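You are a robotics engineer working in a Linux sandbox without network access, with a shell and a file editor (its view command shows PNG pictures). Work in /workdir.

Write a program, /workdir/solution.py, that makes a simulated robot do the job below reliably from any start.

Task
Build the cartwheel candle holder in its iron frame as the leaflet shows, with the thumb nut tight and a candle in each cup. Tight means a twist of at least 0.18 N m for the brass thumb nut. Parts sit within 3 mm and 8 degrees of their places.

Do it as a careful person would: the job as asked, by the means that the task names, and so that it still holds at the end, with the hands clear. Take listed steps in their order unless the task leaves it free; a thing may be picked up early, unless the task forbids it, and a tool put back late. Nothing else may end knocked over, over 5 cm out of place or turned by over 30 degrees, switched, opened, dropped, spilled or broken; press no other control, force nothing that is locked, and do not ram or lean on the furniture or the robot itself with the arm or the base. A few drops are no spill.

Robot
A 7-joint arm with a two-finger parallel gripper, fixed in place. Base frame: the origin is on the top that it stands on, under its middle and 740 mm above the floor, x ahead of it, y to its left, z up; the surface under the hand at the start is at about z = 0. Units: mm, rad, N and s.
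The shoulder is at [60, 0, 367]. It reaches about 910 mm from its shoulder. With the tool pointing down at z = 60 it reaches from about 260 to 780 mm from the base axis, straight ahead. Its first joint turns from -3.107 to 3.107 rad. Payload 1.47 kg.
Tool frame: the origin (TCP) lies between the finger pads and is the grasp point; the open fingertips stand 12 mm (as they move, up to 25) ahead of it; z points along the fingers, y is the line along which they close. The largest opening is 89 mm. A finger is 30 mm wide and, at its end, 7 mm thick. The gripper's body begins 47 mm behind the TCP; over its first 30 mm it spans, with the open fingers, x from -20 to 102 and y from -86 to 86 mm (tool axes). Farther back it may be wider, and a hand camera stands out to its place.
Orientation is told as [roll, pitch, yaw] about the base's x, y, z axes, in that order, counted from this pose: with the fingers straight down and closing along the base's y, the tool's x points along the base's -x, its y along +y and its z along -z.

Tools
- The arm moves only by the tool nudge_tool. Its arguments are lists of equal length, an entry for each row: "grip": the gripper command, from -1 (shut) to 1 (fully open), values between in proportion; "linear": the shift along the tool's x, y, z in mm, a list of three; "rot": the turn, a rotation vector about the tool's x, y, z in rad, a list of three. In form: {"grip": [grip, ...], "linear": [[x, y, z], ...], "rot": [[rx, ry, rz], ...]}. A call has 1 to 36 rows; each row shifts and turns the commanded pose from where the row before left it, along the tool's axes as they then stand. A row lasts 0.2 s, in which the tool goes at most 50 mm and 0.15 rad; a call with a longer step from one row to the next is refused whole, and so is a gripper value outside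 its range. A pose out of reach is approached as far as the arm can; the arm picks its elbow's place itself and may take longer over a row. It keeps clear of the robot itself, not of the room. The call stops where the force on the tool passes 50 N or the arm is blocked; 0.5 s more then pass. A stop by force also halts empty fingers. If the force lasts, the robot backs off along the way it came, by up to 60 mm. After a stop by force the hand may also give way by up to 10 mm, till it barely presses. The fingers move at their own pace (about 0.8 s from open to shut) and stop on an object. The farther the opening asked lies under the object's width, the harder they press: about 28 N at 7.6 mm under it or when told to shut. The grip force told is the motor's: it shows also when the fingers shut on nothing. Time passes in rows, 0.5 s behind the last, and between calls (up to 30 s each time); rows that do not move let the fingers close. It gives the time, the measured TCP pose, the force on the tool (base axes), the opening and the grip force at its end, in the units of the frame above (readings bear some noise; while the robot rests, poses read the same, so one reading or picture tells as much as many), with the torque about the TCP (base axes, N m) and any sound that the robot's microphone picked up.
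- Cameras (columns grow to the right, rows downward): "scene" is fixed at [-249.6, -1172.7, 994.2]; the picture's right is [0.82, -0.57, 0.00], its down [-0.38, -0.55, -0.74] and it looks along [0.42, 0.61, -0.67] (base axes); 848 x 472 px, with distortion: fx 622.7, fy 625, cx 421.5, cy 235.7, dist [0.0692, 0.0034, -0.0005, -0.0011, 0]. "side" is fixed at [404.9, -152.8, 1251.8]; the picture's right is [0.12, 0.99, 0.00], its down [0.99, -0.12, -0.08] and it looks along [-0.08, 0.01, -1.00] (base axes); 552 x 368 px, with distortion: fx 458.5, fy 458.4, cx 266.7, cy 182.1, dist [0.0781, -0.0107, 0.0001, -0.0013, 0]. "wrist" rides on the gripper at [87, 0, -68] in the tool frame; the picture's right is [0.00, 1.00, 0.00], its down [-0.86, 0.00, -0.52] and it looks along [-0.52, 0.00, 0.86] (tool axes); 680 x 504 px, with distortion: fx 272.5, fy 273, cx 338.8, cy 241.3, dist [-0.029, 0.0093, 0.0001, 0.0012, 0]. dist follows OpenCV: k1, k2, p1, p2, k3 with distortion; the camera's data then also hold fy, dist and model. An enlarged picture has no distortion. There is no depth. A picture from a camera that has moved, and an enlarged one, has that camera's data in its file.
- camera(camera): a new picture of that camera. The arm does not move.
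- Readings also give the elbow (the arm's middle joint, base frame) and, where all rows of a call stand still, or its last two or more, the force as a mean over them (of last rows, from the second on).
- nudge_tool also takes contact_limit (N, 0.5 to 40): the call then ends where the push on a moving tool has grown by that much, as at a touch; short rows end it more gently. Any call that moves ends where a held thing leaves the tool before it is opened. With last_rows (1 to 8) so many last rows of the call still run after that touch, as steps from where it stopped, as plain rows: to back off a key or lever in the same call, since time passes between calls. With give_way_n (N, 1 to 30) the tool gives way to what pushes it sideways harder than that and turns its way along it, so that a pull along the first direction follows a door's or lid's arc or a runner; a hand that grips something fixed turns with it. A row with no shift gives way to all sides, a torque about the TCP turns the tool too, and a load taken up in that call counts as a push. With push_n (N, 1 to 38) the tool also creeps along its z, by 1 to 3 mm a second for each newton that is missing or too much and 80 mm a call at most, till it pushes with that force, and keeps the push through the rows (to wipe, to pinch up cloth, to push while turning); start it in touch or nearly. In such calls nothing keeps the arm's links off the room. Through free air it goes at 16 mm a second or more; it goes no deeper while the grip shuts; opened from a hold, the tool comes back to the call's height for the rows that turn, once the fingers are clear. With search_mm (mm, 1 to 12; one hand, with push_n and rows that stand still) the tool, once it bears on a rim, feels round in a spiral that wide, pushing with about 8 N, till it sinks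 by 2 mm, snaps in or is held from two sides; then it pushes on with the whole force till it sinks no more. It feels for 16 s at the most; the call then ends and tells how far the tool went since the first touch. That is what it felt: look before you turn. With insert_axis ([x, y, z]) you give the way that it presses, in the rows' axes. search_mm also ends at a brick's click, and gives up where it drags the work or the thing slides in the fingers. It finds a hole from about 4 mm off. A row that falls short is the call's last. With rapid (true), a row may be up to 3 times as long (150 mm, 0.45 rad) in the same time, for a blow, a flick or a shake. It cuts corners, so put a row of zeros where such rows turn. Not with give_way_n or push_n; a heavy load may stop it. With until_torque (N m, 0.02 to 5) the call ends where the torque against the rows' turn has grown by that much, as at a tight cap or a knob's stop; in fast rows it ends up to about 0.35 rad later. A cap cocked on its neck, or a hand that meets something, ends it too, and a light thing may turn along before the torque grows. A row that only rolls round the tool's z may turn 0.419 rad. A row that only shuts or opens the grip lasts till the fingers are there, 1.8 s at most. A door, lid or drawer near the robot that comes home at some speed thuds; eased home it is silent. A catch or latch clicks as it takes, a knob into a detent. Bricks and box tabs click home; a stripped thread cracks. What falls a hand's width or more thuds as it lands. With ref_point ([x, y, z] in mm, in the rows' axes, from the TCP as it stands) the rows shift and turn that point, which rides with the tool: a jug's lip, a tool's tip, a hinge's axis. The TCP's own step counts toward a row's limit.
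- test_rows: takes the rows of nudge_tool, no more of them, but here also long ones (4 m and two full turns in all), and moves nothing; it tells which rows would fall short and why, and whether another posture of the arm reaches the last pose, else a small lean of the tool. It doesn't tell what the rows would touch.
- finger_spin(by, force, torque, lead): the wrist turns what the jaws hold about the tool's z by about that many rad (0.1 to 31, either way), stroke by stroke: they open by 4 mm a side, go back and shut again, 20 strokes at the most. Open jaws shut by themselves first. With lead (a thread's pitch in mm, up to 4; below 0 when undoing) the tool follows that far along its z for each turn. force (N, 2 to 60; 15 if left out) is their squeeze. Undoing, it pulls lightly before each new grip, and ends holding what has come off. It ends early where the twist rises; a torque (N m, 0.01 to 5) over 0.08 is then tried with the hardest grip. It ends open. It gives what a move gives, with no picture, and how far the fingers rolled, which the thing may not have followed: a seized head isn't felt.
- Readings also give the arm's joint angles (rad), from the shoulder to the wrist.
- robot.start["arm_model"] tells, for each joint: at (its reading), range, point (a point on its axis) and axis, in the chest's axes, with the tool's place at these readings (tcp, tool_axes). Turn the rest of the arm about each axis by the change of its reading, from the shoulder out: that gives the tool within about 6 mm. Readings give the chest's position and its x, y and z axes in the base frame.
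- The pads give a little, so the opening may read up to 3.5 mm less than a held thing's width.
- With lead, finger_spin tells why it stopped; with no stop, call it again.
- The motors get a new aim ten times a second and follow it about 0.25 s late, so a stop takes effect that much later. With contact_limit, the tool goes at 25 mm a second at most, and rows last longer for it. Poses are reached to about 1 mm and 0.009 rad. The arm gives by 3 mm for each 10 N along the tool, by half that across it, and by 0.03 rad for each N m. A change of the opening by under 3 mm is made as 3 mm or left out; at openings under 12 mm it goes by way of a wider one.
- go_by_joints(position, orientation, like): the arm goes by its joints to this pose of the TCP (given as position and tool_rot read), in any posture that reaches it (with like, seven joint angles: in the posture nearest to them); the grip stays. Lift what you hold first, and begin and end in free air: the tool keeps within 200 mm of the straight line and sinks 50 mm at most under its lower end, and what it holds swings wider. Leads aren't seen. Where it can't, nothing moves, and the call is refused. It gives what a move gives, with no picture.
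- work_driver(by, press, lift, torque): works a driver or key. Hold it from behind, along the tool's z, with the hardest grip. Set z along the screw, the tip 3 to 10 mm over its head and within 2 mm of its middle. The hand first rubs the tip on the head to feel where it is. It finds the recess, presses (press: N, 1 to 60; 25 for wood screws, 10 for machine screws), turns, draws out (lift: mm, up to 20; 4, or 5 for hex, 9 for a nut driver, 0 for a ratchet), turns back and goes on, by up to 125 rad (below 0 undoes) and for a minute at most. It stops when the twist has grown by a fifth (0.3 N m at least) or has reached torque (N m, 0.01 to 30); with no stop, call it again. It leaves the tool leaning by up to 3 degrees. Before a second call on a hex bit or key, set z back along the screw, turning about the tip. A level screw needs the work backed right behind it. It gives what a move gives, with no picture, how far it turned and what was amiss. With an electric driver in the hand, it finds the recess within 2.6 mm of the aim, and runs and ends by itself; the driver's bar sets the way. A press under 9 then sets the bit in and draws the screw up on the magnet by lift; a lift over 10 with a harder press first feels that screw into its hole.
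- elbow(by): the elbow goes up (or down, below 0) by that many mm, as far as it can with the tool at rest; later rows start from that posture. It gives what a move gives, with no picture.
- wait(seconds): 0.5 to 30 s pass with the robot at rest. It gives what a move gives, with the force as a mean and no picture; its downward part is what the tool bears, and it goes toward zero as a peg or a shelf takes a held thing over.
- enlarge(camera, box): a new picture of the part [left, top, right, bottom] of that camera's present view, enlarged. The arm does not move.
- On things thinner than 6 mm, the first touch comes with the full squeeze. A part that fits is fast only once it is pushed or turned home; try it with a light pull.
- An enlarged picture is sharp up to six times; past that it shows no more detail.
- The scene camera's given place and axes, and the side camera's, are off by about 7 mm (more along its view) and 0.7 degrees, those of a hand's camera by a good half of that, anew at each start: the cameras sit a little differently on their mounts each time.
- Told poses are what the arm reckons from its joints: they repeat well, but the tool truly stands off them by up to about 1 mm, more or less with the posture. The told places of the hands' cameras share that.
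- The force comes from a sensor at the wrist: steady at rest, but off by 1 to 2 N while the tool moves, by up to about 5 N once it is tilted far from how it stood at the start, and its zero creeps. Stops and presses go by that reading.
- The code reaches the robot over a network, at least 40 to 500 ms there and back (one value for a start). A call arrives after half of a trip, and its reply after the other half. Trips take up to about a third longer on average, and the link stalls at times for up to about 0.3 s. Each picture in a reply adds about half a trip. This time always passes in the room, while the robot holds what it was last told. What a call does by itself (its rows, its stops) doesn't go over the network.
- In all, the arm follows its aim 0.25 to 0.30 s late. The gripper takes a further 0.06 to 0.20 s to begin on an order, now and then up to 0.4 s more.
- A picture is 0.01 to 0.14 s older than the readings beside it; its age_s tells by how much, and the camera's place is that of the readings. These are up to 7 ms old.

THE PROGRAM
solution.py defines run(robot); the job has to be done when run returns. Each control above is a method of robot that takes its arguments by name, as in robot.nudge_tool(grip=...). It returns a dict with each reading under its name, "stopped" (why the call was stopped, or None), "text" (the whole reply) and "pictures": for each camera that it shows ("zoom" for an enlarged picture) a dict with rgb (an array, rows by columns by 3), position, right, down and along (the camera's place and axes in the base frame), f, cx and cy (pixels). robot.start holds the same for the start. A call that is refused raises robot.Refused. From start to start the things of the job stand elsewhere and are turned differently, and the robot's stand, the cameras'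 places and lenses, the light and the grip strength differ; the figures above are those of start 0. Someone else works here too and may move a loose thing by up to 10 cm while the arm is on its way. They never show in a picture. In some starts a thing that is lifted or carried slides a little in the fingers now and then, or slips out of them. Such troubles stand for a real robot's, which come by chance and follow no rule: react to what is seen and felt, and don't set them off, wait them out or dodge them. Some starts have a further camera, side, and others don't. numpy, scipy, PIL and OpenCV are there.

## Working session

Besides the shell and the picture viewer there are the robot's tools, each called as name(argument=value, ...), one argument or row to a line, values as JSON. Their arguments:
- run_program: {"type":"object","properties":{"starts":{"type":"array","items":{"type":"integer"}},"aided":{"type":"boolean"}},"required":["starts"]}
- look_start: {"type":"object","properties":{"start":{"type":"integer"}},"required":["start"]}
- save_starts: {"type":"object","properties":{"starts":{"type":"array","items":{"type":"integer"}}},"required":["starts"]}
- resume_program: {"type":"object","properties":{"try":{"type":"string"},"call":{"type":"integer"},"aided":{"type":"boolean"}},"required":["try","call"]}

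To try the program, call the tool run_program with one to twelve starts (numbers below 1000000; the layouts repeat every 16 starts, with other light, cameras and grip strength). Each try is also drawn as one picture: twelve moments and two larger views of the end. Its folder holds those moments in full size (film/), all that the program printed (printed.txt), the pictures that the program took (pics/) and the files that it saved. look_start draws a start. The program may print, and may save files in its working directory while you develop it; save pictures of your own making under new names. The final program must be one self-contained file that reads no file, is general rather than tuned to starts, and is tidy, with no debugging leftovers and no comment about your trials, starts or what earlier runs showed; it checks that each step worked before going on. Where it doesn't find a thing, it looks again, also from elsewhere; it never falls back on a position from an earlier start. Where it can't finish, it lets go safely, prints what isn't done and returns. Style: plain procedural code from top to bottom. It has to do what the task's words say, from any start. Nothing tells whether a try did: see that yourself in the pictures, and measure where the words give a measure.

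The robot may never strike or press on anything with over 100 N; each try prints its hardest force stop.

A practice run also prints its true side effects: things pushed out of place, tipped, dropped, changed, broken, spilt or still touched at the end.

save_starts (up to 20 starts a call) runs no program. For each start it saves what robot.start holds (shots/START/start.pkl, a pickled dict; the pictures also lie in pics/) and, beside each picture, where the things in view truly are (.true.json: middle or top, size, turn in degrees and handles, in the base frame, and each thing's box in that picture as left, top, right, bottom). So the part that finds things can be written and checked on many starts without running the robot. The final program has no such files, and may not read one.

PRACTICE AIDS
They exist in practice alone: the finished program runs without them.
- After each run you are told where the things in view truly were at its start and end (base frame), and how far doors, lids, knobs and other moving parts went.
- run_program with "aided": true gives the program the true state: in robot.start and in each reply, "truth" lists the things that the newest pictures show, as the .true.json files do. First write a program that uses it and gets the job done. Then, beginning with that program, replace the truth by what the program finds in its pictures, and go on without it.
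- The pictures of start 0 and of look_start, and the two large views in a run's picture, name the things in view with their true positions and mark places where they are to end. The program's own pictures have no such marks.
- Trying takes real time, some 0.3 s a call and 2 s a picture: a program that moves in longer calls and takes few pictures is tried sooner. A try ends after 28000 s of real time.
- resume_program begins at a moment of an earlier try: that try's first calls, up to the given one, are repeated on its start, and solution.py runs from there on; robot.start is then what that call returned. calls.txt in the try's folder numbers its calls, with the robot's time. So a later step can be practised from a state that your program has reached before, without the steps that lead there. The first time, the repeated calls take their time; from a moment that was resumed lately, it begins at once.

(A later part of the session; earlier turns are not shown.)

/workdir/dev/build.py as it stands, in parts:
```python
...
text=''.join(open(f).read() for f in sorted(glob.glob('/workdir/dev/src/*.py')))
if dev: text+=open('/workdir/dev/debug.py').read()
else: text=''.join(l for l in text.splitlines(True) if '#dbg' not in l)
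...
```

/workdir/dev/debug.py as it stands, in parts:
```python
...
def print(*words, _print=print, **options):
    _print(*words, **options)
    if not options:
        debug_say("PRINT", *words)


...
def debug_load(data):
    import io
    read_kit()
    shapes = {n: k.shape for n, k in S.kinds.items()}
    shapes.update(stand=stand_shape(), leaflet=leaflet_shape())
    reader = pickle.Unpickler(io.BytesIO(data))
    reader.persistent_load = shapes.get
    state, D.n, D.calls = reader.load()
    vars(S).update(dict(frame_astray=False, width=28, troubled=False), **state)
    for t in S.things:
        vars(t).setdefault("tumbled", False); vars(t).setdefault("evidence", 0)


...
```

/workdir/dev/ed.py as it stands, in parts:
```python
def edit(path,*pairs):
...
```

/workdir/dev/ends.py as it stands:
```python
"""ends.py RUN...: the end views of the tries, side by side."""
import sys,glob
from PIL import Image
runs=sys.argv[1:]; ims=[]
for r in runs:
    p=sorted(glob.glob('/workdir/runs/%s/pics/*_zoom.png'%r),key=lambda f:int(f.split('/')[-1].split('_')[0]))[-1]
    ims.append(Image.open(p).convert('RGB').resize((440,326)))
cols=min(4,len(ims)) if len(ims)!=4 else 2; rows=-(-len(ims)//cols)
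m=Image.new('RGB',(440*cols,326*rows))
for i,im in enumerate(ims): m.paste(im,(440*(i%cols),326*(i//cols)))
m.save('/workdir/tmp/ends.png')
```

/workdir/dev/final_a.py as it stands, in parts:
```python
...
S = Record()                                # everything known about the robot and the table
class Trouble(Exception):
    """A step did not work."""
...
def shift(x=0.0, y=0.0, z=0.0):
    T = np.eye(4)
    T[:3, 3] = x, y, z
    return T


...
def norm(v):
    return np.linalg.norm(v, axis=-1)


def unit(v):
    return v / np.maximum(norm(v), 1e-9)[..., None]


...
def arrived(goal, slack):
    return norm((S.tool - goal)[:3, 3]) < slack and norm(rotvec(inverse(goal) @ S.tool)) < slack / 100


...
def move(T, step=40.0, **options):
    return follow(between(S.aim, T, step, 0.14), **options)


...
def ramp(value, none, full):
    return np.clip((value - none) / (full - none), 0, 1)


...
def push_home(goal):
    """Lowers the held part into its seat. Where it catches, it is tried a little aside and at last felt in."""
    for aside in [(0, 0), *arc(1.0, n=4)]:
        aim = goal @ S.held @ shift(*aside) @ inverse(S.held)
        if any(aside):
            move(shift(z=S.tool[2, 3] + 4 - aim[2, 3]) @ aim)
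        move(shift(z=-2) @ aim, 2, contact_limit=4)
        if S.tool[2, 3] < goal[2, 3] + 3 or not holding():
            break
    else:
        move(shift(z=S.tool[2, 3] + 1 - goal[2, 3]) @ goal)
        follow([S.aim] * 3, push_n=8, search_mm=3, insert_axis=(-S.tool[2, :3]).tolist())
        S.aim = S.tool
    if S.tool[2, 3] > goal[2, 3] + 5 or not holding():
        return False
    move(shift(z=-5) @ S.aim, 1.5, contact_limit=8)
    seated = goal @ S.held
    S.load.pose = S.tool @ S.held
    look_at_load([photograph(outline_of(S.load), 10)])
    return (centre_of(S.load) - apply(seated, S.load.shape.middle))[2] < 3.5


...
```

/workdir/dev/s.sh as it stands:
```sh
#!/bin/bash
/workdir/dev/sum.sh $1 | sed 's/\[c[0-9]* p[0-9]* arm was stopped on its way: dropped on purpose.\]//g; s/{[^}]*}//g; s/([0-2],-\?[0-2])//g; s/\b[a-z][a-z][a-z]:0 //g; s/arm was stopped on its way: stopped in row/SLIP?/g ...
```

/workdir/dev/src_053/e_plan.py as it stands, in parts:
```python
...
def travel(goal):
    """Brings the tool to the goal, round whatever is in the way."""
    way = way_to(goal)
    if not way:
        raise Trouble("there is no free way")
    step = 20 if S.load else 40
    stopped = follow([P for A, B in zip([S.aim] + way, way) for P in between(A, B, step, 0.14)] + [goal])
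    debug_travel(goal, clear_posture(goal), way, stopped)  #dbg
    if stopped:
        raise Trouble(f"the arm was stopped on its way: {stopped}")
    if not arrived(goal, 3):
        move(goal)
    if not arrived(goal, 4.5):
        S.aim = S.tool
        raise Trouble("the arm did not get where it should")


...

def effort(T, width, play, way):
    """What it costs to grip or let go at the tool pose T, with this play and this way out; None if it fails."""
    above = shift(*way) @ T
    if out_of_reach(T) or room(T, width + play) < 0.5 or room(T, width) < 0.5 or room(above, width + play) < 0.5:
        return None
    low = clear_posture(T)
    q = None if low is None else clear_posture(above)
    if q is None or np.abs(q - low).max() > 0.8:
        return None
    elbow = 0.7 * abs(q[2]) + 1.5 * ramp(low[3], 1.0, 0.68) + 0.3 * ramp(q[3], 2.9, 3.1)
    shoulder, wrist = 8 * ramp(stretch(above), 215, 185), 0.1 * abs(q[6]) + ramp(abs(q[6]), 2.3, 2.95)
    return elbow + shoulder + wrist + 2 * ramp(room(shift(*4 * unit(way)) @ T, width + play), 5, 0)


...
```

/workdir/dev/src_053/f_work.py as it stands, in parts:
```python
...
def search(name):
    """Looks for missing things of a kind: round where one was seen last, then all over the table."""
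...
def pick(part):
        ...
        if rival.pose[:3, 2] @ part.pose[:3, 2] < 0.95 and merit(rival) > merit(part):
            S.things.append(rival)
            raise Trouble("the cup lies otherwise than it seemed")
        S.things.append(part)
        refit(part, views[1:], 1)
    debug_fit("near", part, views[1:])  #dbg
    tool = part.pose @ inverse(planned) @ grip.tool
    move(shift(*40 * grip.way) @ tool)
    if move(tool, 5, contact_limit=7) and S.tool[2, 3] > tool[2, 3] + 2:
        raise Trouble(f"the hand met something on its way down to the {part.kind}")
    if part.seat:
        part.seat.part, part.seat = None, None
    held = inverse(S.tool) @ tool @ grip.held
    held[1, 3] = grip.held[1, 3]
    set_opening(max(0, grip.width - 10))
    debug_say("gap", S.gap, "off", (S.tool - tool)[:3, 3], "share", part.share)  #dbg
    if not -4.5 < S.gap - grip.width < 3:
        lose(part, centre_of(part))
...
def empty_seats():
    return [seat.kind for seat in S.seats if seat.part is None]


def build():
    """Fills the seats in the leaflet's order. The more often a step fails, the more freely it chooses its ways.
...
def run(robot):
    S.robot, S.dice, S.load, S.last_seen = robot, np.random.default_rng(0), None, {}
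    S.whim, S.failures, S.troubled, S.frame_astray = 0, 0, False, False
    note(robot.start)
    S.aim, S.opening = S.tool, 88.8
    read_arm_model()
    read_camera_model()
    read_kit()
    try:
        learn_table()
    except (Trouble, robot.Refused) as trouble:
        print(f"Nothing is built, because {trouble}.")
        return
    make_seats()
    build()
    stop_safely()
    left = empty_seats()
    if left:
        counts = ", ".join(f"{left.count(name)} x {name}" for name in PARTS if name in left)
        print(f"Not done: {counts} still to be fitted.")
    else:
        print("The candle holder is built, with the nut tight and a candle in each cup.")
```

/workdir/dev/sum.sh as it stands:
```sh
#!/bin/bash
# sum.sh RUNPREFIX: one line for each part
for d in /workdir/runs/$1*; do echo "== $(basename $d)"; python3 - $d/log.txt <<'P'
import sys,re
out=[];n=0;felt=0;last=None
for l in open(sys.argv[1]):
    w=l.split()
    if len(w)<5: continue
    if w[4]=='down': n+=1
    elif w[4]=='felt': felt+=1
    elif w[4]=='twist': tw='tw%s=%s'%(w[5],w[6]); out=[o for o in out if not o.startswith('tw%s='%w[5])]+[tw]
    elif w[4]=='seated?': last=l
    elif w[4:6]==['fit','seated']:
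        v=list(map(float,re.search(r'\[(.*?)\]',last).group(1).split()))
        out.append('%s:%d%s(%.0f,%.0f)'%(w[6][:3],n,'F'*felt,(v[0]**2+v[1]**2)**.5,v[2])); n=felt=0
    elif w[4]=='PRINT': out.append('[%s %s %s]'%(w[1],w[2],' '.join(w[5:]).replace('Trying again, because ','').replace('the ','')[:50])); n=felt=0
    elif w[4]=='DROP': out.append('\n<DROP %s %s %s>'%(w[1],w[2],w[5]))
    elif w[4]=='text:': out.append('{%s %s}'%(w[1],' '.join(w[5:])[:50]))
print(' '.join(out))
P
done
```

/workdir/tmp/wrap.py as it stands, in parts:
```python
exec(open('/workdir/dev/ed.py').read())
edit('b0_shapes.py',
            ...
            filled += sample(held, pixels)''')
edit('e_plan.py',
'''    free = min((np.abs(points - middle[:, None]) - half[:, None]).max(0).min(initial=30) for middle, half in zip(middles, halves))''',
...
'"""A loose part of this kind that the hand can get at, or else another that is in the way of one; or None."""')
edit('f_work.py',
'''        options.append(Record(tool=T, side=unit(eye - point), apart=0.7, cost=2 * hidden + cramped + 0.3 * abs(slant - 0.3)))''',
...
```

resume_program(
  try="055_start83",
  call=88,
)

```text
start 83: the program ran to its end; ended at 239 s after 42 calls; force stops 0; side effects: none; picture: runs/056_start83/film.png
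truly, at the start (base frame, mm): iron wheel frame middle [318.0, -270.0, 32.0], turned 0.0 degrees; curved rim piece middle [266.0, -42.0, 13.0], turned 88.0 degrees; brass candle cup middle [621.0, -523.0, 18.0], turned -124.0 degrees; beeswax candle middle [430.0, -485.0, 56.0], turned -90.0 degrees; curved rim piece middle [300.0, 32.0, 13.0], turned 90.0 degrees; brass candle cup middle [317.0, -546.0, 17.0], turned 101.0 degrees; beeswax candle middle [430.0, -565.0, 56.0], turned -90.0 degrees; curved rim piece middle [300.0, 100.0, 13.0], turned 90.0 degrees; brass candle cup middle [612.0, -420.0, 18.0], turned 75.0 degrees; beeswax candle middle [430.0, -645.0, 56.0], turned -90.0 degrees; slotted wheel hub middle [114.0, 235.0, 13.0], turned -93.0 degrees; wheel spoke middle [95.0, -377.0, 8.0], turned 72.0 degrees; wheel spoke middle [199.0, -480.0, 8.0], turned -4.0 degrees; wheel spoke middle [134.0, -533.0, 8.0], turned -12.0 degrees; wheel spoke middle [214.0, -589.0, 8.0], turned -1.0 degrees; wheel spoke middle [198.0, -787.0, 8.0], turned -80.0 degrees
truly, at the end (base frame, mm): iron wheel frame middle [318.0, -270.0, 32.0], turned 0.0 degrees; curved rim piece middle [267.0, -357.0, 26.0], turned -120.0 degrees; brass candle cup middle [621.0, -523.0, 18.0], turned -124.0 degrees; beeswax candle middle [430.0, -485.0, 56.0], turned -90.0 degrees; curved rim piece middle [268.0, -184.0, 26.0], turned 120.0 degrees; brass candle cup middle [317.0, -546.0, 17.0], turned 101.0 degrees; beeswax candle middle [430.0, -565.0, 56.0], turned -90.0 degrees; curved rim piece middle [417.0, -270.0, 26.0], turned 0.0 degrees; brass candle cup middle [612.0, -420.0, 18.0], turned 75.0 degrees; beeswax candle middle [430.0, -645.0, 56.0], turned -90.0 degrees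; slotted wheel hub middle [114.0, 235.0, 13.0], turned -93.0 degrees; wheel spoke middle [95.0, -377.0, 8.0], turned 72.0 degrees; wheel spoke middle [199.0, -480.0, 8.0], turned -4.0 degrees; wheel spoke middle [134.0, -533.0, 8.0], turned -12.0 degrees; wheel spoke middle [214.0, -589.0, 8.0], turned -1.0 degrees; wheel spoke middle [198.0, -787.0, 8.0], turned -80.0 degrees
3.91 [0.2  0.57 2.81] [0. 0. 1.] 18 [21.1, 1.5, 5.5] would fall short: row 2, 3 (row 2: the arm would meet the robot's body; short by 30.0 mm and 0.0 rad; another posture of the arm reaches the last pose)
4.13 [0.17 0.47 2.8 ] [0. 0. 1.] 18 [21.7, 0.7, 1.3] would fall short: row 2, 3 (row 2: the arm would meet the robot's body; short by 33.0 mm and 0.0 rad; another posture of the arm reaches the last pose)
4.25 [ 0.17  0.47 -0.34] [0. 0. 1.] 18 [21.7, 0.7, 3.3] would fall short: row 2, 3 (row 2: the arm would meet the robot's body; short by 33.0 mm and 0.0 rad; another 
4.29 [0.23 0.66 2.81] [0. 0. 1.] 18 [20.0, 2.1, 9.9] would fall short: row 2, 3 (row 2: the arm would meet the robot's body; short by 28.0 mm and 0.0 rad; another 
4.67 [0.26 0.76 2.81] [0. 0. 1.] 18 [18.5, 2.1, 11.0] would fall short: row 2, 3 (row 2: the arm would meet the robot's body; short by 25.0 mm and 0.0 rad; another 
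4.67 [ 0.2   0.57 -0.34] [0. 0. 1.] 18 [21.1, 1.5, 7.5] would fall short: row 2, 3 (row 2: the arm would meet the robot's body; short by 30.0 mm and 0.0 rad; another 
5.39 [ 0.23  0.66 -0.34] [0. 0. 1.] 18 [20.0, 2.1, 7.1] would fall short: row 2, 3 (row 2: the arm would meet the robot's body; short by 28.0 mm and 0.0 rad; another 
6.08 [ 0.26  0.76 -0.33] [0. 0. 1.] 18 [23.5, 2.1, 1.5] would fall short: row 2, 3 (row 2: the arm would meet the robot's body; short by 17.0 mm and 0.0 rad; another 
7.41 [0.13 0.38 2.81] [0. 0. 1.] 18 [24.8, 3.4, 0.6] would fall short: row 3 (row 3: the arm would meet the robot's body; short by 45.0 mm and 0.0 rad; another pos
```

```bash
cd /workdir && python3 - <<'EOF'
import re,glob,numpy as np
v=[]
for f in sorted(glob.glob('runs/0[345][0-9]_*/log.txt')):
    for a in open(f):
        m=re.search(r' gap (\S+) off \[(.*?)\]',a)
        if m: v.append((round(float(np.linalg.norm(list(map(float,m[2].split())))),1),float(m[1]),f[5:16]))
print(len(v),sorted(v)[-8:])
EOF
grep -l "did not get where" runs/0[345]*/printed.txt | while read f; do echo -n "$f $(grep -c 'did not get where' $f); "; done
python3 - <<'EOF'
exec(open('/workdir/dev/ed.py').read())
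edit('e_plan.py',
'''    if not arrived(goal, 3):
        move(goal)
    if not arrived(goal, 4.5):
        S.aim = S.tool
        raise Trouble("the arm did not get where it should")
''','''    confirm(goal)


def confirm(goal):
    """Checks that the hand is at the goal. The robot stops short where it deems itself too near its own body."""
    if not arrived(goal, 3):
        move(goal)
    if not arrived(goal, 4.5):
        S.aim = S.tool
        S.refused.append(goal)
        raise Trouble("the arm did not get where it should")
''',
'''def effort(T, width, play, way):''','''def refusals(T, way):
    """How much the way out of the tool pose T resembles poses that the arm has refused to go to."""
    line = T[:3, 3] + np.outer(np.linspace(0, 2.4, 12), way)
    return sum(ramp(norm(line - P[:3, 3]).min(), 22, 8) * ramp(norm((P - T)[:3, 2]), 0.6, 0.2) for P in S.refused)


def effort(T, width, play, way):''',
'''    return elbow + shoulder + wrist + 2 * ramp(room(shift(*4 * unit(way)) @ T, width + play), 5, 0)
''','''    cramped = 2 * ramp(room(shift(*4 * unit(way)) @ T, width + play), 5, 0)
    return elbow + shoulder + wrist + cramped + 6 * refusals(T, way)
''')
edit('f_work.py',
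'''    if move(tool, 5, contact_limit=7) and S.tool[2, 3] > tool[2, 3] + 2:
        raise Trouble(f"the hand met''','''    if not move(tool, 5, contact_limit=7):
        confirm(tool)
    elif S.tool[2, 3] > tool[2, 3] + 2:
        raise Trouble(f"the hand met''',
'''    S.robot, S.dice, S.load, S.last_seen = robot, np.random.default_rng(0), None, {}
''','''    S.robot, S.dice, S.load, S.last_seen, S.refused = robot, np.random.default_rng(0), None, {}, []
''')
edit('/workdir/dev/debug.py','dict(frame_astray=False,','dict(refused=[], frame_astray=False,')
EOF
cat > tmp/hub_case.py <<'EOF'
def body():
    global room
    real = room
    room = lambda T, gap, load=None: real(T, gap, load) + 1.5
    first = next(seat for seat in S.seats if seat.part is None)
    S.seats = [seat for seat in S.seats if seat.part or seat is first]
    build()
    print("Not seated:", empty_seats())
EOF
python3 dev/resume.py 055_start83 88 tmp/hub_case.py
```

```text
655 [(1.5, 28.9, '043_start63'), (1.8, 28.0, '036_start13'), (2.0, 15.2, '041_start44'), (2.1, 15.2, '031_start12'), (5.7, 55.1, '043_start35'), (7.4, 15.5, '041_start46'), (15.6, 24.1, '051_start71'), (23.9, 17.7, '051_start71')]
runs/038_start40/printed.txt 1; runs/042_start47/printed.txt 3; runs/054_start83/printed.txt 11; 2087 lines
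/workdir/runs/055_start83/s0088_hub.pkl
```

resume_program(
  try="055_start83",
  call=88,
)

```text
start 83: the program ran to its end; ended at 337 s after 42 calls; force stops 0; side effects: none; picture: runs/057_start83/film.png
truly, at the start (base frame, mm): iron wheel frame middle [318.0, -270.0, 32.0], turned 0.0 degrees; curved rim piece middle [266.0, -42.0, 13.0], turned 88.0 degrees; brass candle cup middle [621.0, -523.0, 18.0], turned -124.0 degrees; beeswax candle middle [430.0, -485.0, 56.0], turned -90.0 degrees; curved rim piece middle [300.0, 32.0, 13.0], turned 90.0 degrees; brass candle cup middle [317.0, -546.0, 17.0], turned 101.0 degrees; beeswax candle middle [430.0, -565.0, 56.0], turned -90.0 degrees; curved rim piece middle [300.0, 100.0, 13.0], turned 90.0 degrees; brass candle cup middle [612.0, -420.0, 18.0], turned 75.0 degrees; beeswax candle middle [430.0, -645.0, 56.0], turned -90.0 degrees; slotted wheel hub middle [114.0, 235.0, 13.0], turned -93.0 degrees; wheel spoke middle [95.0, -377.0, 8.0], turned 72.0 degrees; wheel spoke middle [199.0, -480.0, 8.0], turned -4.0 degrees; wheel spoke middle [134.0, -533.0, 8.0], turned -12.0 degrees; wheel spoke middle [214.0, -589.0, 8.0], turned -1.0 degrees; wheel spoke middle [198.0, -787.0, 8.0], turned -80.0 degrees
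truly, at the end (base frame, mm): iron wheel frame middle [318.0, -270.0, 32.0], turned 0.0 degrees; curved rim piece middle [267.0, -357.0, 26.0], turned -120.0 degrees; brass candle cup middle [621.0, -523.0, 18.0], turned -124.0 degrees; beeswax candle middle [430.0, -485.0, 56.0], turned -90.0 degrees; curved rim piece middle [268.0, -184.0, 26.0], turned 120.0 degrees; brass candle cup middle [317.0, -546.0, 17.0], turned 101.0 degrees; beeswax candle middle [430.0, -565.0, 56.0], turned -90.0 degrees; curved rim piece middle [417.0, -270.0, 26.0], turned 0.0 degrees; brass candle cup middle [612.0, -420.0, 18.0], turned 75.0 degrees; beeswax candle middle [430.0, -645.0, 56.0], turned -90.0 degrees; slotted wheel hub middle [318.0, -270.0, 26.0], turned -60.0 degrees; wheel spoke middle [95.0, -377.0, 8.0], turned 72.0 degrees; wheel spoke middle [199.0, -480.0, 8.0], turned -4.0 degrees; wheel spoke middle [134.0, -533.0, 8.0], turned -12.0 degrees; wheel spoke middle [214.0, -589.0, 8.0], turned -1.0 degrees; wheel spoke middle [198.0, -787.0, 8.0], turned -80.0 degrees
Trying again, because the arm did not get where it should.
Not seated: []
```

```bash
cd /workdir && grep -h -B4 -A2 "gap 15.5 off" runs/041_start46/log.txt | grep -B4 -A2 "off \[.*[4-9]\.[0-9]*.*\] share" | cut -c1-190 | tail -8; grep -h -B3 "gap 55.1 off" runs/043_start35/log.txt | cut -c1-190; grep -h -B3 "gap 24.1 off\|gap 17.7 off" runs/051_start71/log.txt | cut -c1-190; echo; grep "grip hub\|gap .*off\|travel" runs/057_start83/log.txt | cut -c1-150
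```

```text
 448.4 c185 p46 cpu95    fit far spoke [ 441.29 -722.85    7.5 ] yaw 0.05 score 0.88 p 46
 448.4 c185 p46 cpu96 grip spoke [ 441.29 -722.85    7.5 ] cost 9.11 play 54.0 [ 0.2  -0.57  0.34]
 451.3 c186 p46 cpu96    travel 1 to [ 435.06 -717.02   76.48] off [ 0.44  0.72 -0.08] 0.0 q [-1.13  1.31  0.04  0.91  0.45  0.4  -0.74] is [-0.94  1.35 -0.35  0.86  0.99  0.52 -0.94]
 451.3 c187 p47 cpu96    fit near spoke [ 441.03 -722.59    7.5 ] yaw 0.05 score 0.83 p 47
 456.3 c190 p47 cpu96 gap 15.5 off [ 1.1  -2.33  6.92] share 0.67
 470.7 c193 p47 cpu98    travel 23 to [ 341.3  -251.82   78.89] off [ 0.2   0.02 -0.09] 0.01 q [-0.82  0.55 -0.07  2.87 -0.27 -0.87 -0.07] is [-0.39  0.29 -0.31  2.6   2.72  0.36 -2.8 ]
 470.7 c195 p49 cpu99 held 0.25 [-2.62  0.31 -4.23] [-2.54 16.05  1.18] gap 15.2
 272.2 c96 p28 cpu69 grip hub [114.17 235.1   13.  ] cost 4.93 play 18 [0.2  0.57 2.81]
 276.7 c97 p28 cpu69    travel 9 to [117.75 240.7   79.72] off [0.95 0.2  0.48] 0.0 q [ 0.83  0.34  0.38  2.52 -0.    0.89 -2.92] is [-0.15  1.11  1.25  2.44 -0.92  1.32 -2.19]
 276.7 c98 p29 cpu69    fit near hub [113.9  235.85  13.  ] yaw 1.0 score 0.84 p 29
 282.2 c101 p29 cpu69 gap 55.1 off [ 1.52 -0.15  5.48] share 0.79
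1007.0 c334 p97 cpu349 grip nut [443.22 236.75  13.71] cost 13.22 play 18 [ 0.02 -0.91 -0.09]
1014.7 c335 p97 cpu350    travel 7 to [432.3  229.8   75.87] off [-0.1  -0.   -0.37] 0.0 q [ 0.54  0.88 -0.01  2.66 -0.03 -1.32  0.1 ] is [-0.64  0.78  0.92  2.6  -3.06  0.78  2.46]
1014.7 c336 p98 cpu350    fit near nut [442.87 236.96  13.71] yaw -1.38 score 0.87 p 98
1020.5 c339 p98 cpu350 gap 24.1 off [ 1.81 -0.63 15.53] share 0.85
--
1098.1 c357 p104 cpu385 grip nut [437.14 247.96  13.99] cost 12.74 play 18 [-0.01 -0.92 -0.03]
1105.4 c358 p104 cpu386    travel 7 to [426.16 240.97  74.31] off [ 0.04 -0.27  0.09] 0.0 q [ 0.58  0.9   0.01  2.65  0.03 -1.33  0.01] is [-0.33  0.61  0.75  2.6  -3.06  0.81  2.63]
1105.4 c359 p105 cpu386    fit near nut [437.   248.09  13.99] yaw -2.79 score 0.88 p 105
1109.8 c362 p105 cpu386 gap 17.7 off [ 0.84  0.35 23.89] share 0.84

   0.0 c89 p27 cpu3 grip hub [114.4  234.91  13.  ] cost 4.29 play 18 [0.17 0.47 2.8 ]
 245.6 c92 p27 cpu3    travel 54 to [117.46 239.65 139.53] off [ 1.34 -0.45 -0.83] 0.01 q [ 0.31  0.06  0.92  2.61  0.08  0.98 -2.95] is [-0.27  0.47 
 245.6 c93 p28 cpu4 grip hub [114.4  234.91  13.  ] cost 4.29 play 18 [0.17 0.47 2.8 ]
 247.7 c94 p28 cpu4    travel 1 to [117.46 239.65  79.53] off [ 0.94 -0.25 31.97] 0.0 q [ 0.83  0.27  0.4   2.61  0.02  0.77 -2.92] is [-0.11  0.52  1
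 256.2 c97 p28 cpu4    travel 30 to [303.14 378.66 500.  ] off [-2.24 -1.26  0.7 ] 0.01 q [ 1.   -0.07  0.    1.62 -0.    1.59  0.  ] is [-1.17  0.13 
 260.4 c99 p28 cpu10 grip hub [114.4  234.91  13.  ] cost 6.42 play 18 [0.17 0.47 2.8 ]
 273.2 c101 p29 cpu12 grip hub [114.32 234.91  13.  ] cost 6.45 play 18 [0.16 0.47 2.81]
 281.3 c106 p30 cpu12 gap 55.2 off [-0.61  0.22 -0.13] share 0.77
 302.4 c110 p30 cpu13    travel 43 to [ 317.39 -264.95  105.36] off [ 1.11  0.45 -0.16] 0.01 q [-0.76  0.16  0.01  2.65 -1.64  0.36  2.4 ] is [ 0.59  
 324.3 c123 p34 cpu16    travel 18 to [ 374.63 -321.72  500.  ] off [ 0.67 -0.28  0.4 ] 0.0 q [-0.8  -0.07  0.    1.62 -0.    1.59  0.  ] is [ 1.79  0
```

```bash
cd /workdir && python3 - <<'EOF'
import re,glob,numpy as np
v=[]
for f in sorted(glob.glob('runs/0[345][0-9]_*/log.txt')):
    L=open(f).read().splitlines()
    for p,a in zip(L,L[1:]):
        m=re.search(r' down (?:\(0, 0\)|\[.*?\]) \[(.*?)\]',a)
        if m and 'stopped' not in p:
            o=np.array(list(map(float,m[1].split()))); v.append((round(float(np.linalg.norm(o)),1),f[5:16],a.split()[1]))
print(len(v),sorted(v)[-14:])
EOF
```

```text
7 [(0.5, '042_start37', 'c441'), (0.8, '042_start36', 'c131'), (1.0, '043_start33', 'c168'), (1.1, '039_start56', 'c153'), (1.1, '041_start41', 'c283'), (1.2, '043_start33', 'c124'), (1.6, '041_start44', 'c430')]
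```

```bash
cd /workdir && python3 - <<'EOF'
exec(open('/workdir/dev/ed.py').read())
edit('e_plan.py',
('    confirm(goal)\n','        S.aim = S.tool\n'),
'''    if not arrived(goal, 3):
        move(goal)
    confirm(goal, 4.5)


def confirm(goal, slack):
    """Checks that the hand is at the goal. The robot stops short where it deems itself too near its own body."""
    if not arrived(goal, slack):
''')
edit('f_work.py',
'''    if not move(tool, 5, contact_limit=7):
        confirm(tool)
    elif S.tool[2, 3] > tool[2, 3] + 2:
        raise Trouble(f"the hand met something on its way down to the {part.kind}")
''','''    if move(tool, 5, contact_limit=7) and S.tool[2, 3] > tool[2, 3] + 2:
        raise Trouble(f"the hand met something on its way down to the {part.kind}")
    confirm(tool, 9)
''',
'''        move(shift(z=-2) @ aim, 2, contact_limit=4)
''','''        if not move(shift(z=-2) @ aim, 2, contact_limit=4):
            confirm(aim, 9)
''')
EOF
python3 dev/build.py && python3 dev/names.py; awk 'length>120' solution.py; diff dev/final_a.py solution.py; python3 dev/build.py dev
```

```text
1931 lines
undefined set()
unused set()
1042c1042,1047
<     if not arrived(goal, 4.5):
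---
>     confirm(goal, 4.5)
> 
> 
> def confirm(goal, slack):
>     """Checks that the hand is at the goal. The robot stops short where it deems itself too near its own body."""
>     if not arrived(goal, slack):
1043a1049
>         S.refused.append(goal)
1124a1131,1136
> def refusals(T, way):
>     """How much the way out of the tool pose T resembles poses that the arm has refused to go to."""
>     line = T[:3, 3] + np.outer(np.linspace(0, 2.4, 12), way)
>     return sum(ramp(norm(line - P[:3, 3]).min(), 22, 8) * ramp(norm((P - T)[:3, 2]), 0.6, 0.2) for P in S.refused)
> 
> 
1136c1148,1149
<     return elbow + shoulder + wrist + 2 * ramp(room(shift(*4 * unit(way)) @ T, width + play), 5, 0)
---
>     cramped = 2 * ramp(room(shift(*4 * unit(way)) @ T, width + play), 5, 0)
>     return elbow + shoulder + wrist + cramped + 6 * refusals(T, way)
1470a1484
>     confirm(tool, 9)
1610c1624,1625
<         move(shift(z=-2) @ aim, 2, contact_limit=4)
---
>         if not move(shift(z=-2) @ aim, 2, contact_limit=4):
>             confirm(aim, 9)
1896c1911
<     S.robot, S.dice, S.load, S.last_seen = robot, np.random.default_rng(0), None, {}
---
>     S.robot, S.dice, S.load, S.last_seen, S.refused = robot, np.random.default_rng(0), None, {}, []
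2070 lines
```

run_program(
  starts=[99,79,88,86],
)

```text
start 99: the program ran to its end; ended at 1239 s after 513 calls; force stops 0; side effects: none; picture: runs/058_start99/film.png
truly, at the start (base frame, mm): iron wheel frame middle [318.0, -270.0, 32.0], turned 0.0 degrees; curved rim piece middle [266.0, -42.0, 13.0], turned 88.0 degrees; brass candle cup middle [621.0, -523.0, 18.0], turned -124.0 degrees; beeswax candle middle [430.0, -485.0, 56.0], turned -90.0 degrees; curved rim piece middle [300.0, 32.0, 13.0], turned 90.0 degrees; brass candle cup middle [317.0, -546.0, 17.0], turned 101.0 degrees; beeswax candle middle [430.0, -565.0, 56.0], turned -90.0 degrees; curved rim piece middle [300.0, 100.0, 13.0], turned 90.0 degrees; brass candle cup middle [612.0, -420.0, 18.0], turned 75.0 degrees; beeswax candle middle [430.0, -645.0, 56.0], turned -90.0 degrees; slotted wheel hub middle [114.0, 235.0, 13.0], turned -93.0 degrees; wheel spoke middle [95.0, -377.0, 8.0], turned 72.0 degrees; wheel spoke middle [199.0, -480.0, 8.0], turned -4.0 degrees; wheel spoke middle [134.0, -533.0, 8.0], turned -12.0 degrees; wheel spoke middle [214.0, -589.0, 8.0], turned -1.0 degrees; wheel spoke middle [198.0, -787.0, 8.0], turned -80.0 degrees
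truly, at the end (base frame, mm): iron wheel frame middle [317.0, -269.0, 32.0], turned -1.0 degrees; curved rim piece middle [266.0, -355.0, 26.0], turned -121.0 degrees; brass candle cup middle [253.0, -378.0, 45.0], turned -138.0 degrees; beeswax candle middle [444.0, -269.0, 94.0], turned -77.0 degrees; curved rim piece middle [268.0, -182.0, 26.0], turned 119.0 degrees; brass candle cup middle [444.0, -269.0, 45.0], turned 59.0 degrees; beeswax candle middle [256.0, -159.0, 94.0], turned -75.0 degrees; curved rim piece middle [417.0, -269.0, 26.0], turned 0.0 degrees; brass candle cup middle [255.0, -159.0, 45.0], turned 164.0 degrees; beeswax candle middle [253.0, -378.0, 94.0], turned -90.0 degrees; slotted wheel hub middle [317.0, -269.0, 26.0], turned -64.0 degrees; wheel spoke middle [255.0, -303.0, 32.0], turned -150.0 degrees; wheel spoke middle [379.0, -235.0, 32.0], turned 30.0 degrees; wheel spoke middle [377.0, -305.0, 32.0], turned -29.0 degrees; wheel spoke middle [319.0, -198.0, 32.0], turned -90.0 degrees; wheel spoke middle [315.0, -339.0, 32.0], turned -90.0 degrees
Trying again, because the arm did not get where it should.
The nut took a twist of 0.25 N m.
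The candle holder is built, with the nut tight and a candle in each cup.

start 79: the program ran to its end; ended at 2176 s after 772 calls; force stops 0; side effects: none; picture: runs/058_start79/film.png
truly, at the start (base frame, mm): iron wheel frame middle [260.0, -200.0, 32.0], turned 0.0 degrees; curved rim piece middle [287.0, 3.0, 13.0], turned 89.0 degrees; brass candle cup middle [221.0, -599.0, 18.0], turned 132.0 degrees; beeswax candle middle [380.0, -435.0, 56.0], turned -90.0 degrees; curved rim piece middle [250.0, 81.0, 13.0], turned 90.0 degrees; brass candle cup middle [276.0, -781.0, 18.0], turned -121.0 degrees; beeswax candle middle [380.0, -515.0, 56.0], turned -90.0 degrees; curved rim piece middle [250.0, 149.0, 13.0], turned 90.0 degrees; brass candle cup middle [516.0, -494.0, 18.0], turned 112.0 degrees; beeswax candle middle [380.0, -595.0, 56.0], turned -90.0 degrees; slotted wheel hub middle [448.0, 213.0, 13.0], turned 98.0 degrees; wheel spoke middle [192.0, -414.0, 8.0], turned 178.0 degrees; wheel spoke middle [56.0, -301.0, 8.0], turned 90.0 degrees; wheel spoke middle [207.0, -511.0, 8.0], turned 7.0 degrees; wheel spoke middle [-32.0, -419.0, 8.0], turned -119.0 degrees; wheel spoke middle [42.0, -586.0, 8.0], turned -175.0 degrees
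truly, at the end (base frame, mm): iron wheel frame middle [255.0, -197.0, 32.0], turned -1.0 degrees; curved rim piece middle [205.0, -283.0, 26.0], turned -120.0 degrees; brass candle cup middle [193.0, -88.0, 45.0], turned 144.0 degrees; beeswax candle middle [193.0, -89.0, 94.0], turned 75.0 degrees; curved rim piece middle [207.0, -111.0, 26.0], turned 119.0 degrees; brass candle cup middle [382.0, -197.0, 45.0], turned -75.0 degrees; beeswax candle middle [382.0, -196.0, 94.0], turned -61.0 degrees; curved rim piece middle [355.0, -197.0, 26.0], turned 0.0 degrees; brass candle cup middle [191.0, -307.0, 45.0], turned 127.0 degrees; beeswax candle middle [192.0, -307.0, 94.0], turned -90.0 degrees; slotted wheel hub middle [255.0, -197.0, 26.0], turned 59.0 degrees; wheel spoke middle [194.0, -232.0, 32.0], turned -150.0 degrees; wheel spoke middle [195.0, -162.0, 32.0], turned 150.0 degrees; wheel spoke middle [316.0, -162.0, 32.0], turned 30.0 degrees; wheel spoke middle [256.0, -127.0, 32.0], turned -90.0 degrees; wheel spoke middle [255.0, -268.0, 32.0], turned -91.0 degrees
Trying again, because the arm was stopped on its way: stopped in row 11: the held thing left the tool; the commanded pose is now the measured one.
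Trying again, because the arm was stopped on its way: stopped in row 6: the held thing left the tool; the commanded pose is now the measured one.
Trying again, because there is no free way.
Trying again, because the arm was stopped on its way: stopped in row 27: the held thing left the tool; the commanded pose is now the measured one.
The nut took a twist of 0.26 N m.
Trying again, because the arm was stopped on its way: stopped in row 5: the held thing left the tool; the commanded pose is now the measured one.
The candle holder is built, with the nut tight and a candle in each cup.

start 88: the program ran to its end; ended at 1082 s after 487 calls; force stops 0; side effects: none; picture: runs/058_start88/film.png
truly, at the start (base frame, mm): iron wheel frame middle [290.0, 148.0, 32.0], turned 45.0 degrees; curved rim piece middle [133.0, 282.0, 13.0], turned 136.0 degrees; brass candle cup middle [388.0, -26.0, 18.0], turned -12.0 degrees; beeswax candle middle [511.0, 80.0, 56.0], turned -43.0 degrees; curved rim piece middle [84.0, 340.0, 13.0], turned 135.0 degrees; brass candle cup middle [521.0, -26.0, 28.0], turned -43.0 degrees; beeswax candle middle [569.0, 25.0, 56.0], turned -43.0 degrees; curved rim piece middle [21.0, 416.0, 13.0], turned 132.0 degrees; brass candle cup middle [289.0, -116.0, 18.0], turned -41.0 degrees; beeswax candle middle [628.0, -30.0, 56.0], turned -43.0 degrees; slotted wheel hub middle [-5.0, 667.0, 13.0], turned 123.0 degrees; wheel spoke middle [550.0, -299.0, 8.0], turned -169.0 degrees; wheel spoke middle [402.0, -140.0, 8.0], turned 80.0 degrees; wheel spoke middle [621.0, -204.0, 8.0], turned -100.0 degrees; wheel spoke middle [645.0, 172.0, 8.0], turned -15.0 degrees; wheel spoke middle [378.0, -280.0, 8.0],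 turned -176.0 degrees
truly, at the end (base frame, mm): iron wheel frame middle [309.0, 147.0, 32.0], turned 45.0 degrees; curved rim piece middle [213.0, 174.0, 26.0], turned 165.0 degrees; brass candle cup middle [399.0, 238.0, 45.0], turned -28.0 degrees; beeswax candle middle [188.0, 181.0, 94.0], turned -32.0 degrees; curved rim piece middle [380.0, 219.0, 26.0], turned 45.0 degrees; brass candle cup middle [343.0, 25.0, 45.0], turned -45.0 degrees; beeswax candle middle [399.0, 238.0, 94.0], turned -15.0 degrees; curved rim piece middle [335.0, 51.0, 26.0], turned -75.0 degrees; brass candle cup middle [188.0, 181.0, 45.0], turned 46.0 degrees; beeswax candle middle [343.0, 24.0, 94.0], turned -45.0 degrees; slotted wheel hub middle [310.0, 147.0, 26.0], turned 44.0 degrees; wheel spoke middle [260.0, 198.0, 32.0], turned -45.0 degrees; wheel spoke middle [242.0, 130.0, 32.0], turned -166.0 degrees; wheel spoke middle [359.0, 97.0, 32.0], turned -45.0 degrees; wheel spoke middle [328.0, 216.0, 32.0], turned 76.0 degrees; wheel spoke middle [291.0, 79.0, 32.0], turned -105.0 degrees
The nut took a twist of 0.29 N m.
The candle holder is built, with the nut tight and a candle in each cup.

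start 86: the program ran to its end; ended at 1159 s after 533 calls; force stops 0; side effects: none; picture: runs/058_start86/film.png
truly, at the start (base frame, mm): iron wheel frame middle [293.0, 166.0, 32.0], turned 44.0 degrees; curved rim piece middle [132.0, 292.0, 13.0], turned 135.0 degrees; brass candle cup middle [776.0, -21.0, 18.0], turned 139.0 degrees; beeswax candle middle [541.0, 67.0, 56.0], turned -45.0 degrees; curved rim piece middle [84.0, 340.0, 13.0], turned 135.0 degrees; brass candle cup middle [608.0, 120.0, 18.0], turned 90.0 degrees; beeswax candle middle [598.0, 11.0, 56.0], turned -45.0 degrees; curved rim piece middle [36.0, 388.0, 13.0], turned 135.0 degrees; brass candle cup middle [675.0, -252.0, 18.0], turned -74.0 degrees; beeswax candle middle [654.0, -46.0, 56.0], turned -45.0 degrees; slotted wheel hub middle [-221.0, 424.0, 13.0], turned -174.0 degrees; wheel spoke middle [325.0, -214.0, 8.0], turned -90.0 degrees; wheel spoke middle [375.0, -54.0, 8.0], turned -145.0 degrees; wheel spoke middle [426.0, -141.0, 8.0], turned 52.0 degrees; wheel spoke middle [524.0, -101.0, 8.0], turned 134.0 degrees; wheel spoke middle [389.0, -340.0, 8.0], turned 168.0 degrees
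truly, at the end (base frame, mm): iron wheel frame middle [305.0, 165.0, 32.0], turned 45.0 degrees; curved rim piece middle [209.0, 191.0, 26.0], turned 165.0 degrees; brass candle cup middle [395.0, 255.0, 45.0], turned -180.0 degrees; beeswax candle middle [184.0, 198.0, 94.0], turned -61.0 degrees; curved rim piece middle [330.0, 67.0, 26.0], turned -76.0 degrees; brass candle cup middle [183.0, 198.0, 45.0], turned -120.0 degrees; beeswax candle middle [395.0, 255.0, 94.0], turned -1.0 degrees; curved rim piece middle [376.0, 235.0, 26.0], turned 45.0 degrees; brass candle cup middle [337.0, 41.0, 45.0], turned -44.0 degrees; beeswax candle middle [337.0, 41.0, 94.0], turned -29.0 degrees; slotted wheel hub middle [305.0, 164.0, 26.0], turned 45.0 degrees; wheel spoke middle [286.0, 96.0, 32.0], turned 74.0 degrees; wheel spoke middle [238.0, 147.0, 32.0], turned -166.0 degrees; wheel spoke middle [256.0, 215.0, 32.0], turned 135.0 degrees; wheel spoke middle [373.0, 183.0, 32.0], turned -165.0 degrees; wheel spoke middle [324.0, 233.0, 32.0], turned -105.0 degrees
Trying again, because the arm was stopped on its way: stopped in row 18: the held thing left the tool; the commanded pose is now the measured one.
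Trying again, because the arm was stopped on its way: stopped in row 8: the held thing left the tool; the commanded pose is now the measured one.
The nut took a twist of 0.23 N m.
The candle holder is built, with the nut tight and a candle in each cup.
```

```bash
cd /workdir; for s in 99 79 88 86; do dev/s.sh 058_start$s 600; done; grep -v " try " runs/058_start79/log.txt | grep "PRINT\|examined .* axis\|aside" | cut -c1-130; python3 dev/ends.py 058_start99 058_start79 058_start88 058_start86
```

```text
== 058_start99
rim:1 rim:1 rim:1 [c92 p28 arm did not get where it should.] hub:1 spo:2 spo:1 spo:6F spo:3 spo:1 spo:5F was:1 tw0.25=[-0.23 nut:1  cup:1 cup:2 cup:5F can:1 can:1 can:1 can:0(2,3) 
== 058_start79
rim:5F rim:1 rim:1 hub:2 spo:2 spo:1 spo:3 spo:3 [c218 p59 SLIP? 11: hel] spo:3 spo:2 was:1 [c322 p89 SLIP? 6: held] [c363 p101 there is no free way.] [c408 p113 SLIP? 27: hel] tw-0.02=[-0.58 tw0.26=[-0.38 nut:1  cup:3 cup:1 [c649 p163 SLIP? 5: held] cup:2 can:1 can:1 can:1 can:0(2,3) 
== 058_start88
rim:2 rim:1 rim:1 hub:1 spo:2 spo:5 spo:1 spo:5 spo:1 spo:1 was:1 tw0.29=[ nut:1  cup:1 cup:4 cup:1 can:1 can:1 can:1 
== 058_start86
rim:1 rim:2 rim:1  [c109 p31 SLIP? 18: hel] hub:1 spo:1 spo:1 spo:4 spo:1 spo:2 spo:5 [c296 p83 SLIP? 8: held] was:1 tw0.18=[0.08 tw0.22=[0.08 tw0.23=[-0.12 nut:1  cup:1 cup:1 cup:1 can:1 can:1 can:1 
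 543.5 c218 p59 cpu99 PRINT Trying again, because the arm was stopped on its way: stopped in row 11: the held thing left the tool;
 568.8 c229 p64 cpu107 examined spoke [  34.68 -426.78    7.5 ] axis [0. 0. 1.] 0.86 0.79
 785.4 c308 p87 cpu165 aside nut [149.8 439.9   0. ] axis [0. 0. 1.] slant 0.4
 816.4 c322 p89 cpu170 PRINT Trying again, because the arm was stopped on its way: stopped in row 6: the held thing left the tool;
 847.2 c336 p94 cpu181 examined nut [192.88 413.84  10.62] axis [-0.03  0.   -1.  ] 0.81 0.69
 915.0 c344 p96 cpu250 aside nut [189.8  440.9   17.85] axis [-0. -1.  0.] slant 0.63
 966.6 c363 p101 cpu262 examined nut [192.32 432.28  14.19] axis [-0.   -1.    0.07] 0.84 0.8
 966.6 c363 p101 cpu292 PRINT Trying again, because there is no free way.
1061.2 c381 p106 cpu314 aside nut [189.8  419.9    6.29] axis [0. 0. 1.] slant 0.6
1104.9 c399 p111 cpu326 examined nut [188.79 420.34  11.  ] axis [0. 0. 1.] 0.88 0.8
1137.3 c408 p113 cpu330 PRINT Trying again, because the arm was stopped on its way: stopped in row 27: the held thing left the too
1169.6 c422 p118 cpu342 examined nut [361.75 190.21  11.44] axis [-0.    0.01 -1.  ] 0.84 0.77
1245.4 c430 p120 cpu439 aside nut [414.3  279.43  18.34] axis [ 0.5  -0.87  0.  ] slant 0.63
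1292.6 c448 p125 cpu450 examined nut [416.24 269.61  14.27] axis [ 0.5  -0.86  0.07] 0.82 0.73
1330.5 c456 p127 cpu465 aside nut [411.39 269.9    6.84] axis [0.76 0.   0.64] slant 0.33
1375.0 c474 p132 cpu478 examined nut [421.79 270.85  13.96] axis [0.8  0.03 0.59] 0.82 0.68
1417.8 c482 p134 cpu494 aside nut [419.8 269.9   0. ] axis [0. 0. 1.] slant 0.2
1498.6 c510 p142 cpu509 examined nut [419.34 270.15  11.  ] axis [0. 0. 1.] 0.87 0.77
1670.3 c593 p147 cpu513 PRINT The nut took a twist of 0.26 N m.
1838.4 c649 p163 cpu578 PRINT Trying again, because the arm was stopped on its way: stopped in row 5: the held thing left the tool
1862.1 c660 p168 cpu587 examined cup [ 211.06 -563.05   20.51] axis [-0.31  0.85 -0.43] 0.72 0.5
1918.3 c668 p170 cpu617 aside cup [ 195.46 -439.9     3.09] axis [-0.31  0.54  0.78] slant 0.52
1962.8 c686 p175 cpu627 examined cup [ 189.26 -431.97   16.14] axis [-0.4   0.42  0.81] 0.74 0.59
2175.2 c773 p202 cpu675 PRINT The candle holder is built, with the nut tight and a candle in each cup.
```

View /workdir/tmp/ends.png

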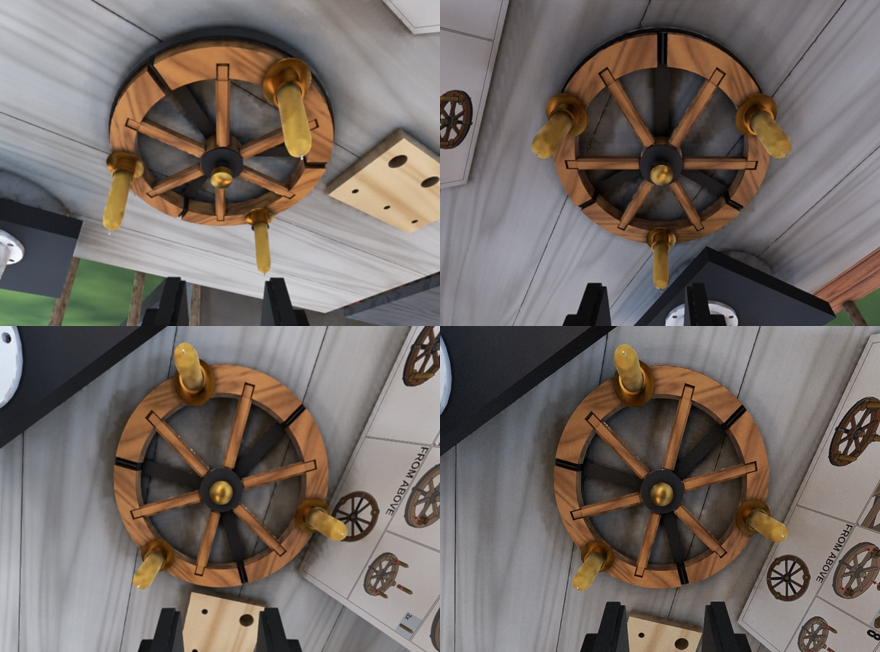

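```bash
cd /workdir && ls dev/src && wc -l dev/src/*.py && grep -n "failures" dev/src/*.py && ls runs | tail -8
```

```text
a_head.py
b0_shapes.py
b1_hand.py
b_arm.py
c_cam.py
d_find.py
e_plan.py
f_work.py
   78 dev/src/a_head.py
  203 dev/src/b0_shapes.py
   26 dev/src/b1_hand.py
  133 dev/src/b_arm.py
  208 dev/src/c_cam.py
  258 dev/src/d_find.py
  391 dev/src/e_plan.py
  674 dev/src/f_work.py
 1971 total
dev/src/e_plan.py:378:    first = S.failures // 3 % len(parts)
dev/src/f_work.py:573:    if S.failures % 4 == 3 or fresh and (S.failures > 1 or is_twisted()):
dev/src/f_work.py:582:            S.failures += 3
dev/src/f_work.py:593:    choice = S.load.kind == name and (fresh or S.failures % 2 == 0) and choose_seat(S.load, S.held, S.width)
dev/src/f_work.py:624:        if not empty or S.failures > 14:
dev/src/f_work.py:627:        S.whim = 0.4 * max(0, S.failures - 1)
dev/src/f_work.py:634:        S.failures = 0 if len(left) < len(empty) else S.failures + 1
dev/src/f_work.py:635:        doubtful = S.troubled and (S.failures % 5 == 4 or not S.failures and left[:1] == ["washer"])
dev/src/f_work.py:655:    S.whim, S.failures, S.troubled, S.frame_astray = 0, 0, False, False
054_start83
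055_start83
056_start83
057_start83
058_start79
058_start86
058_start88
058_start99
```

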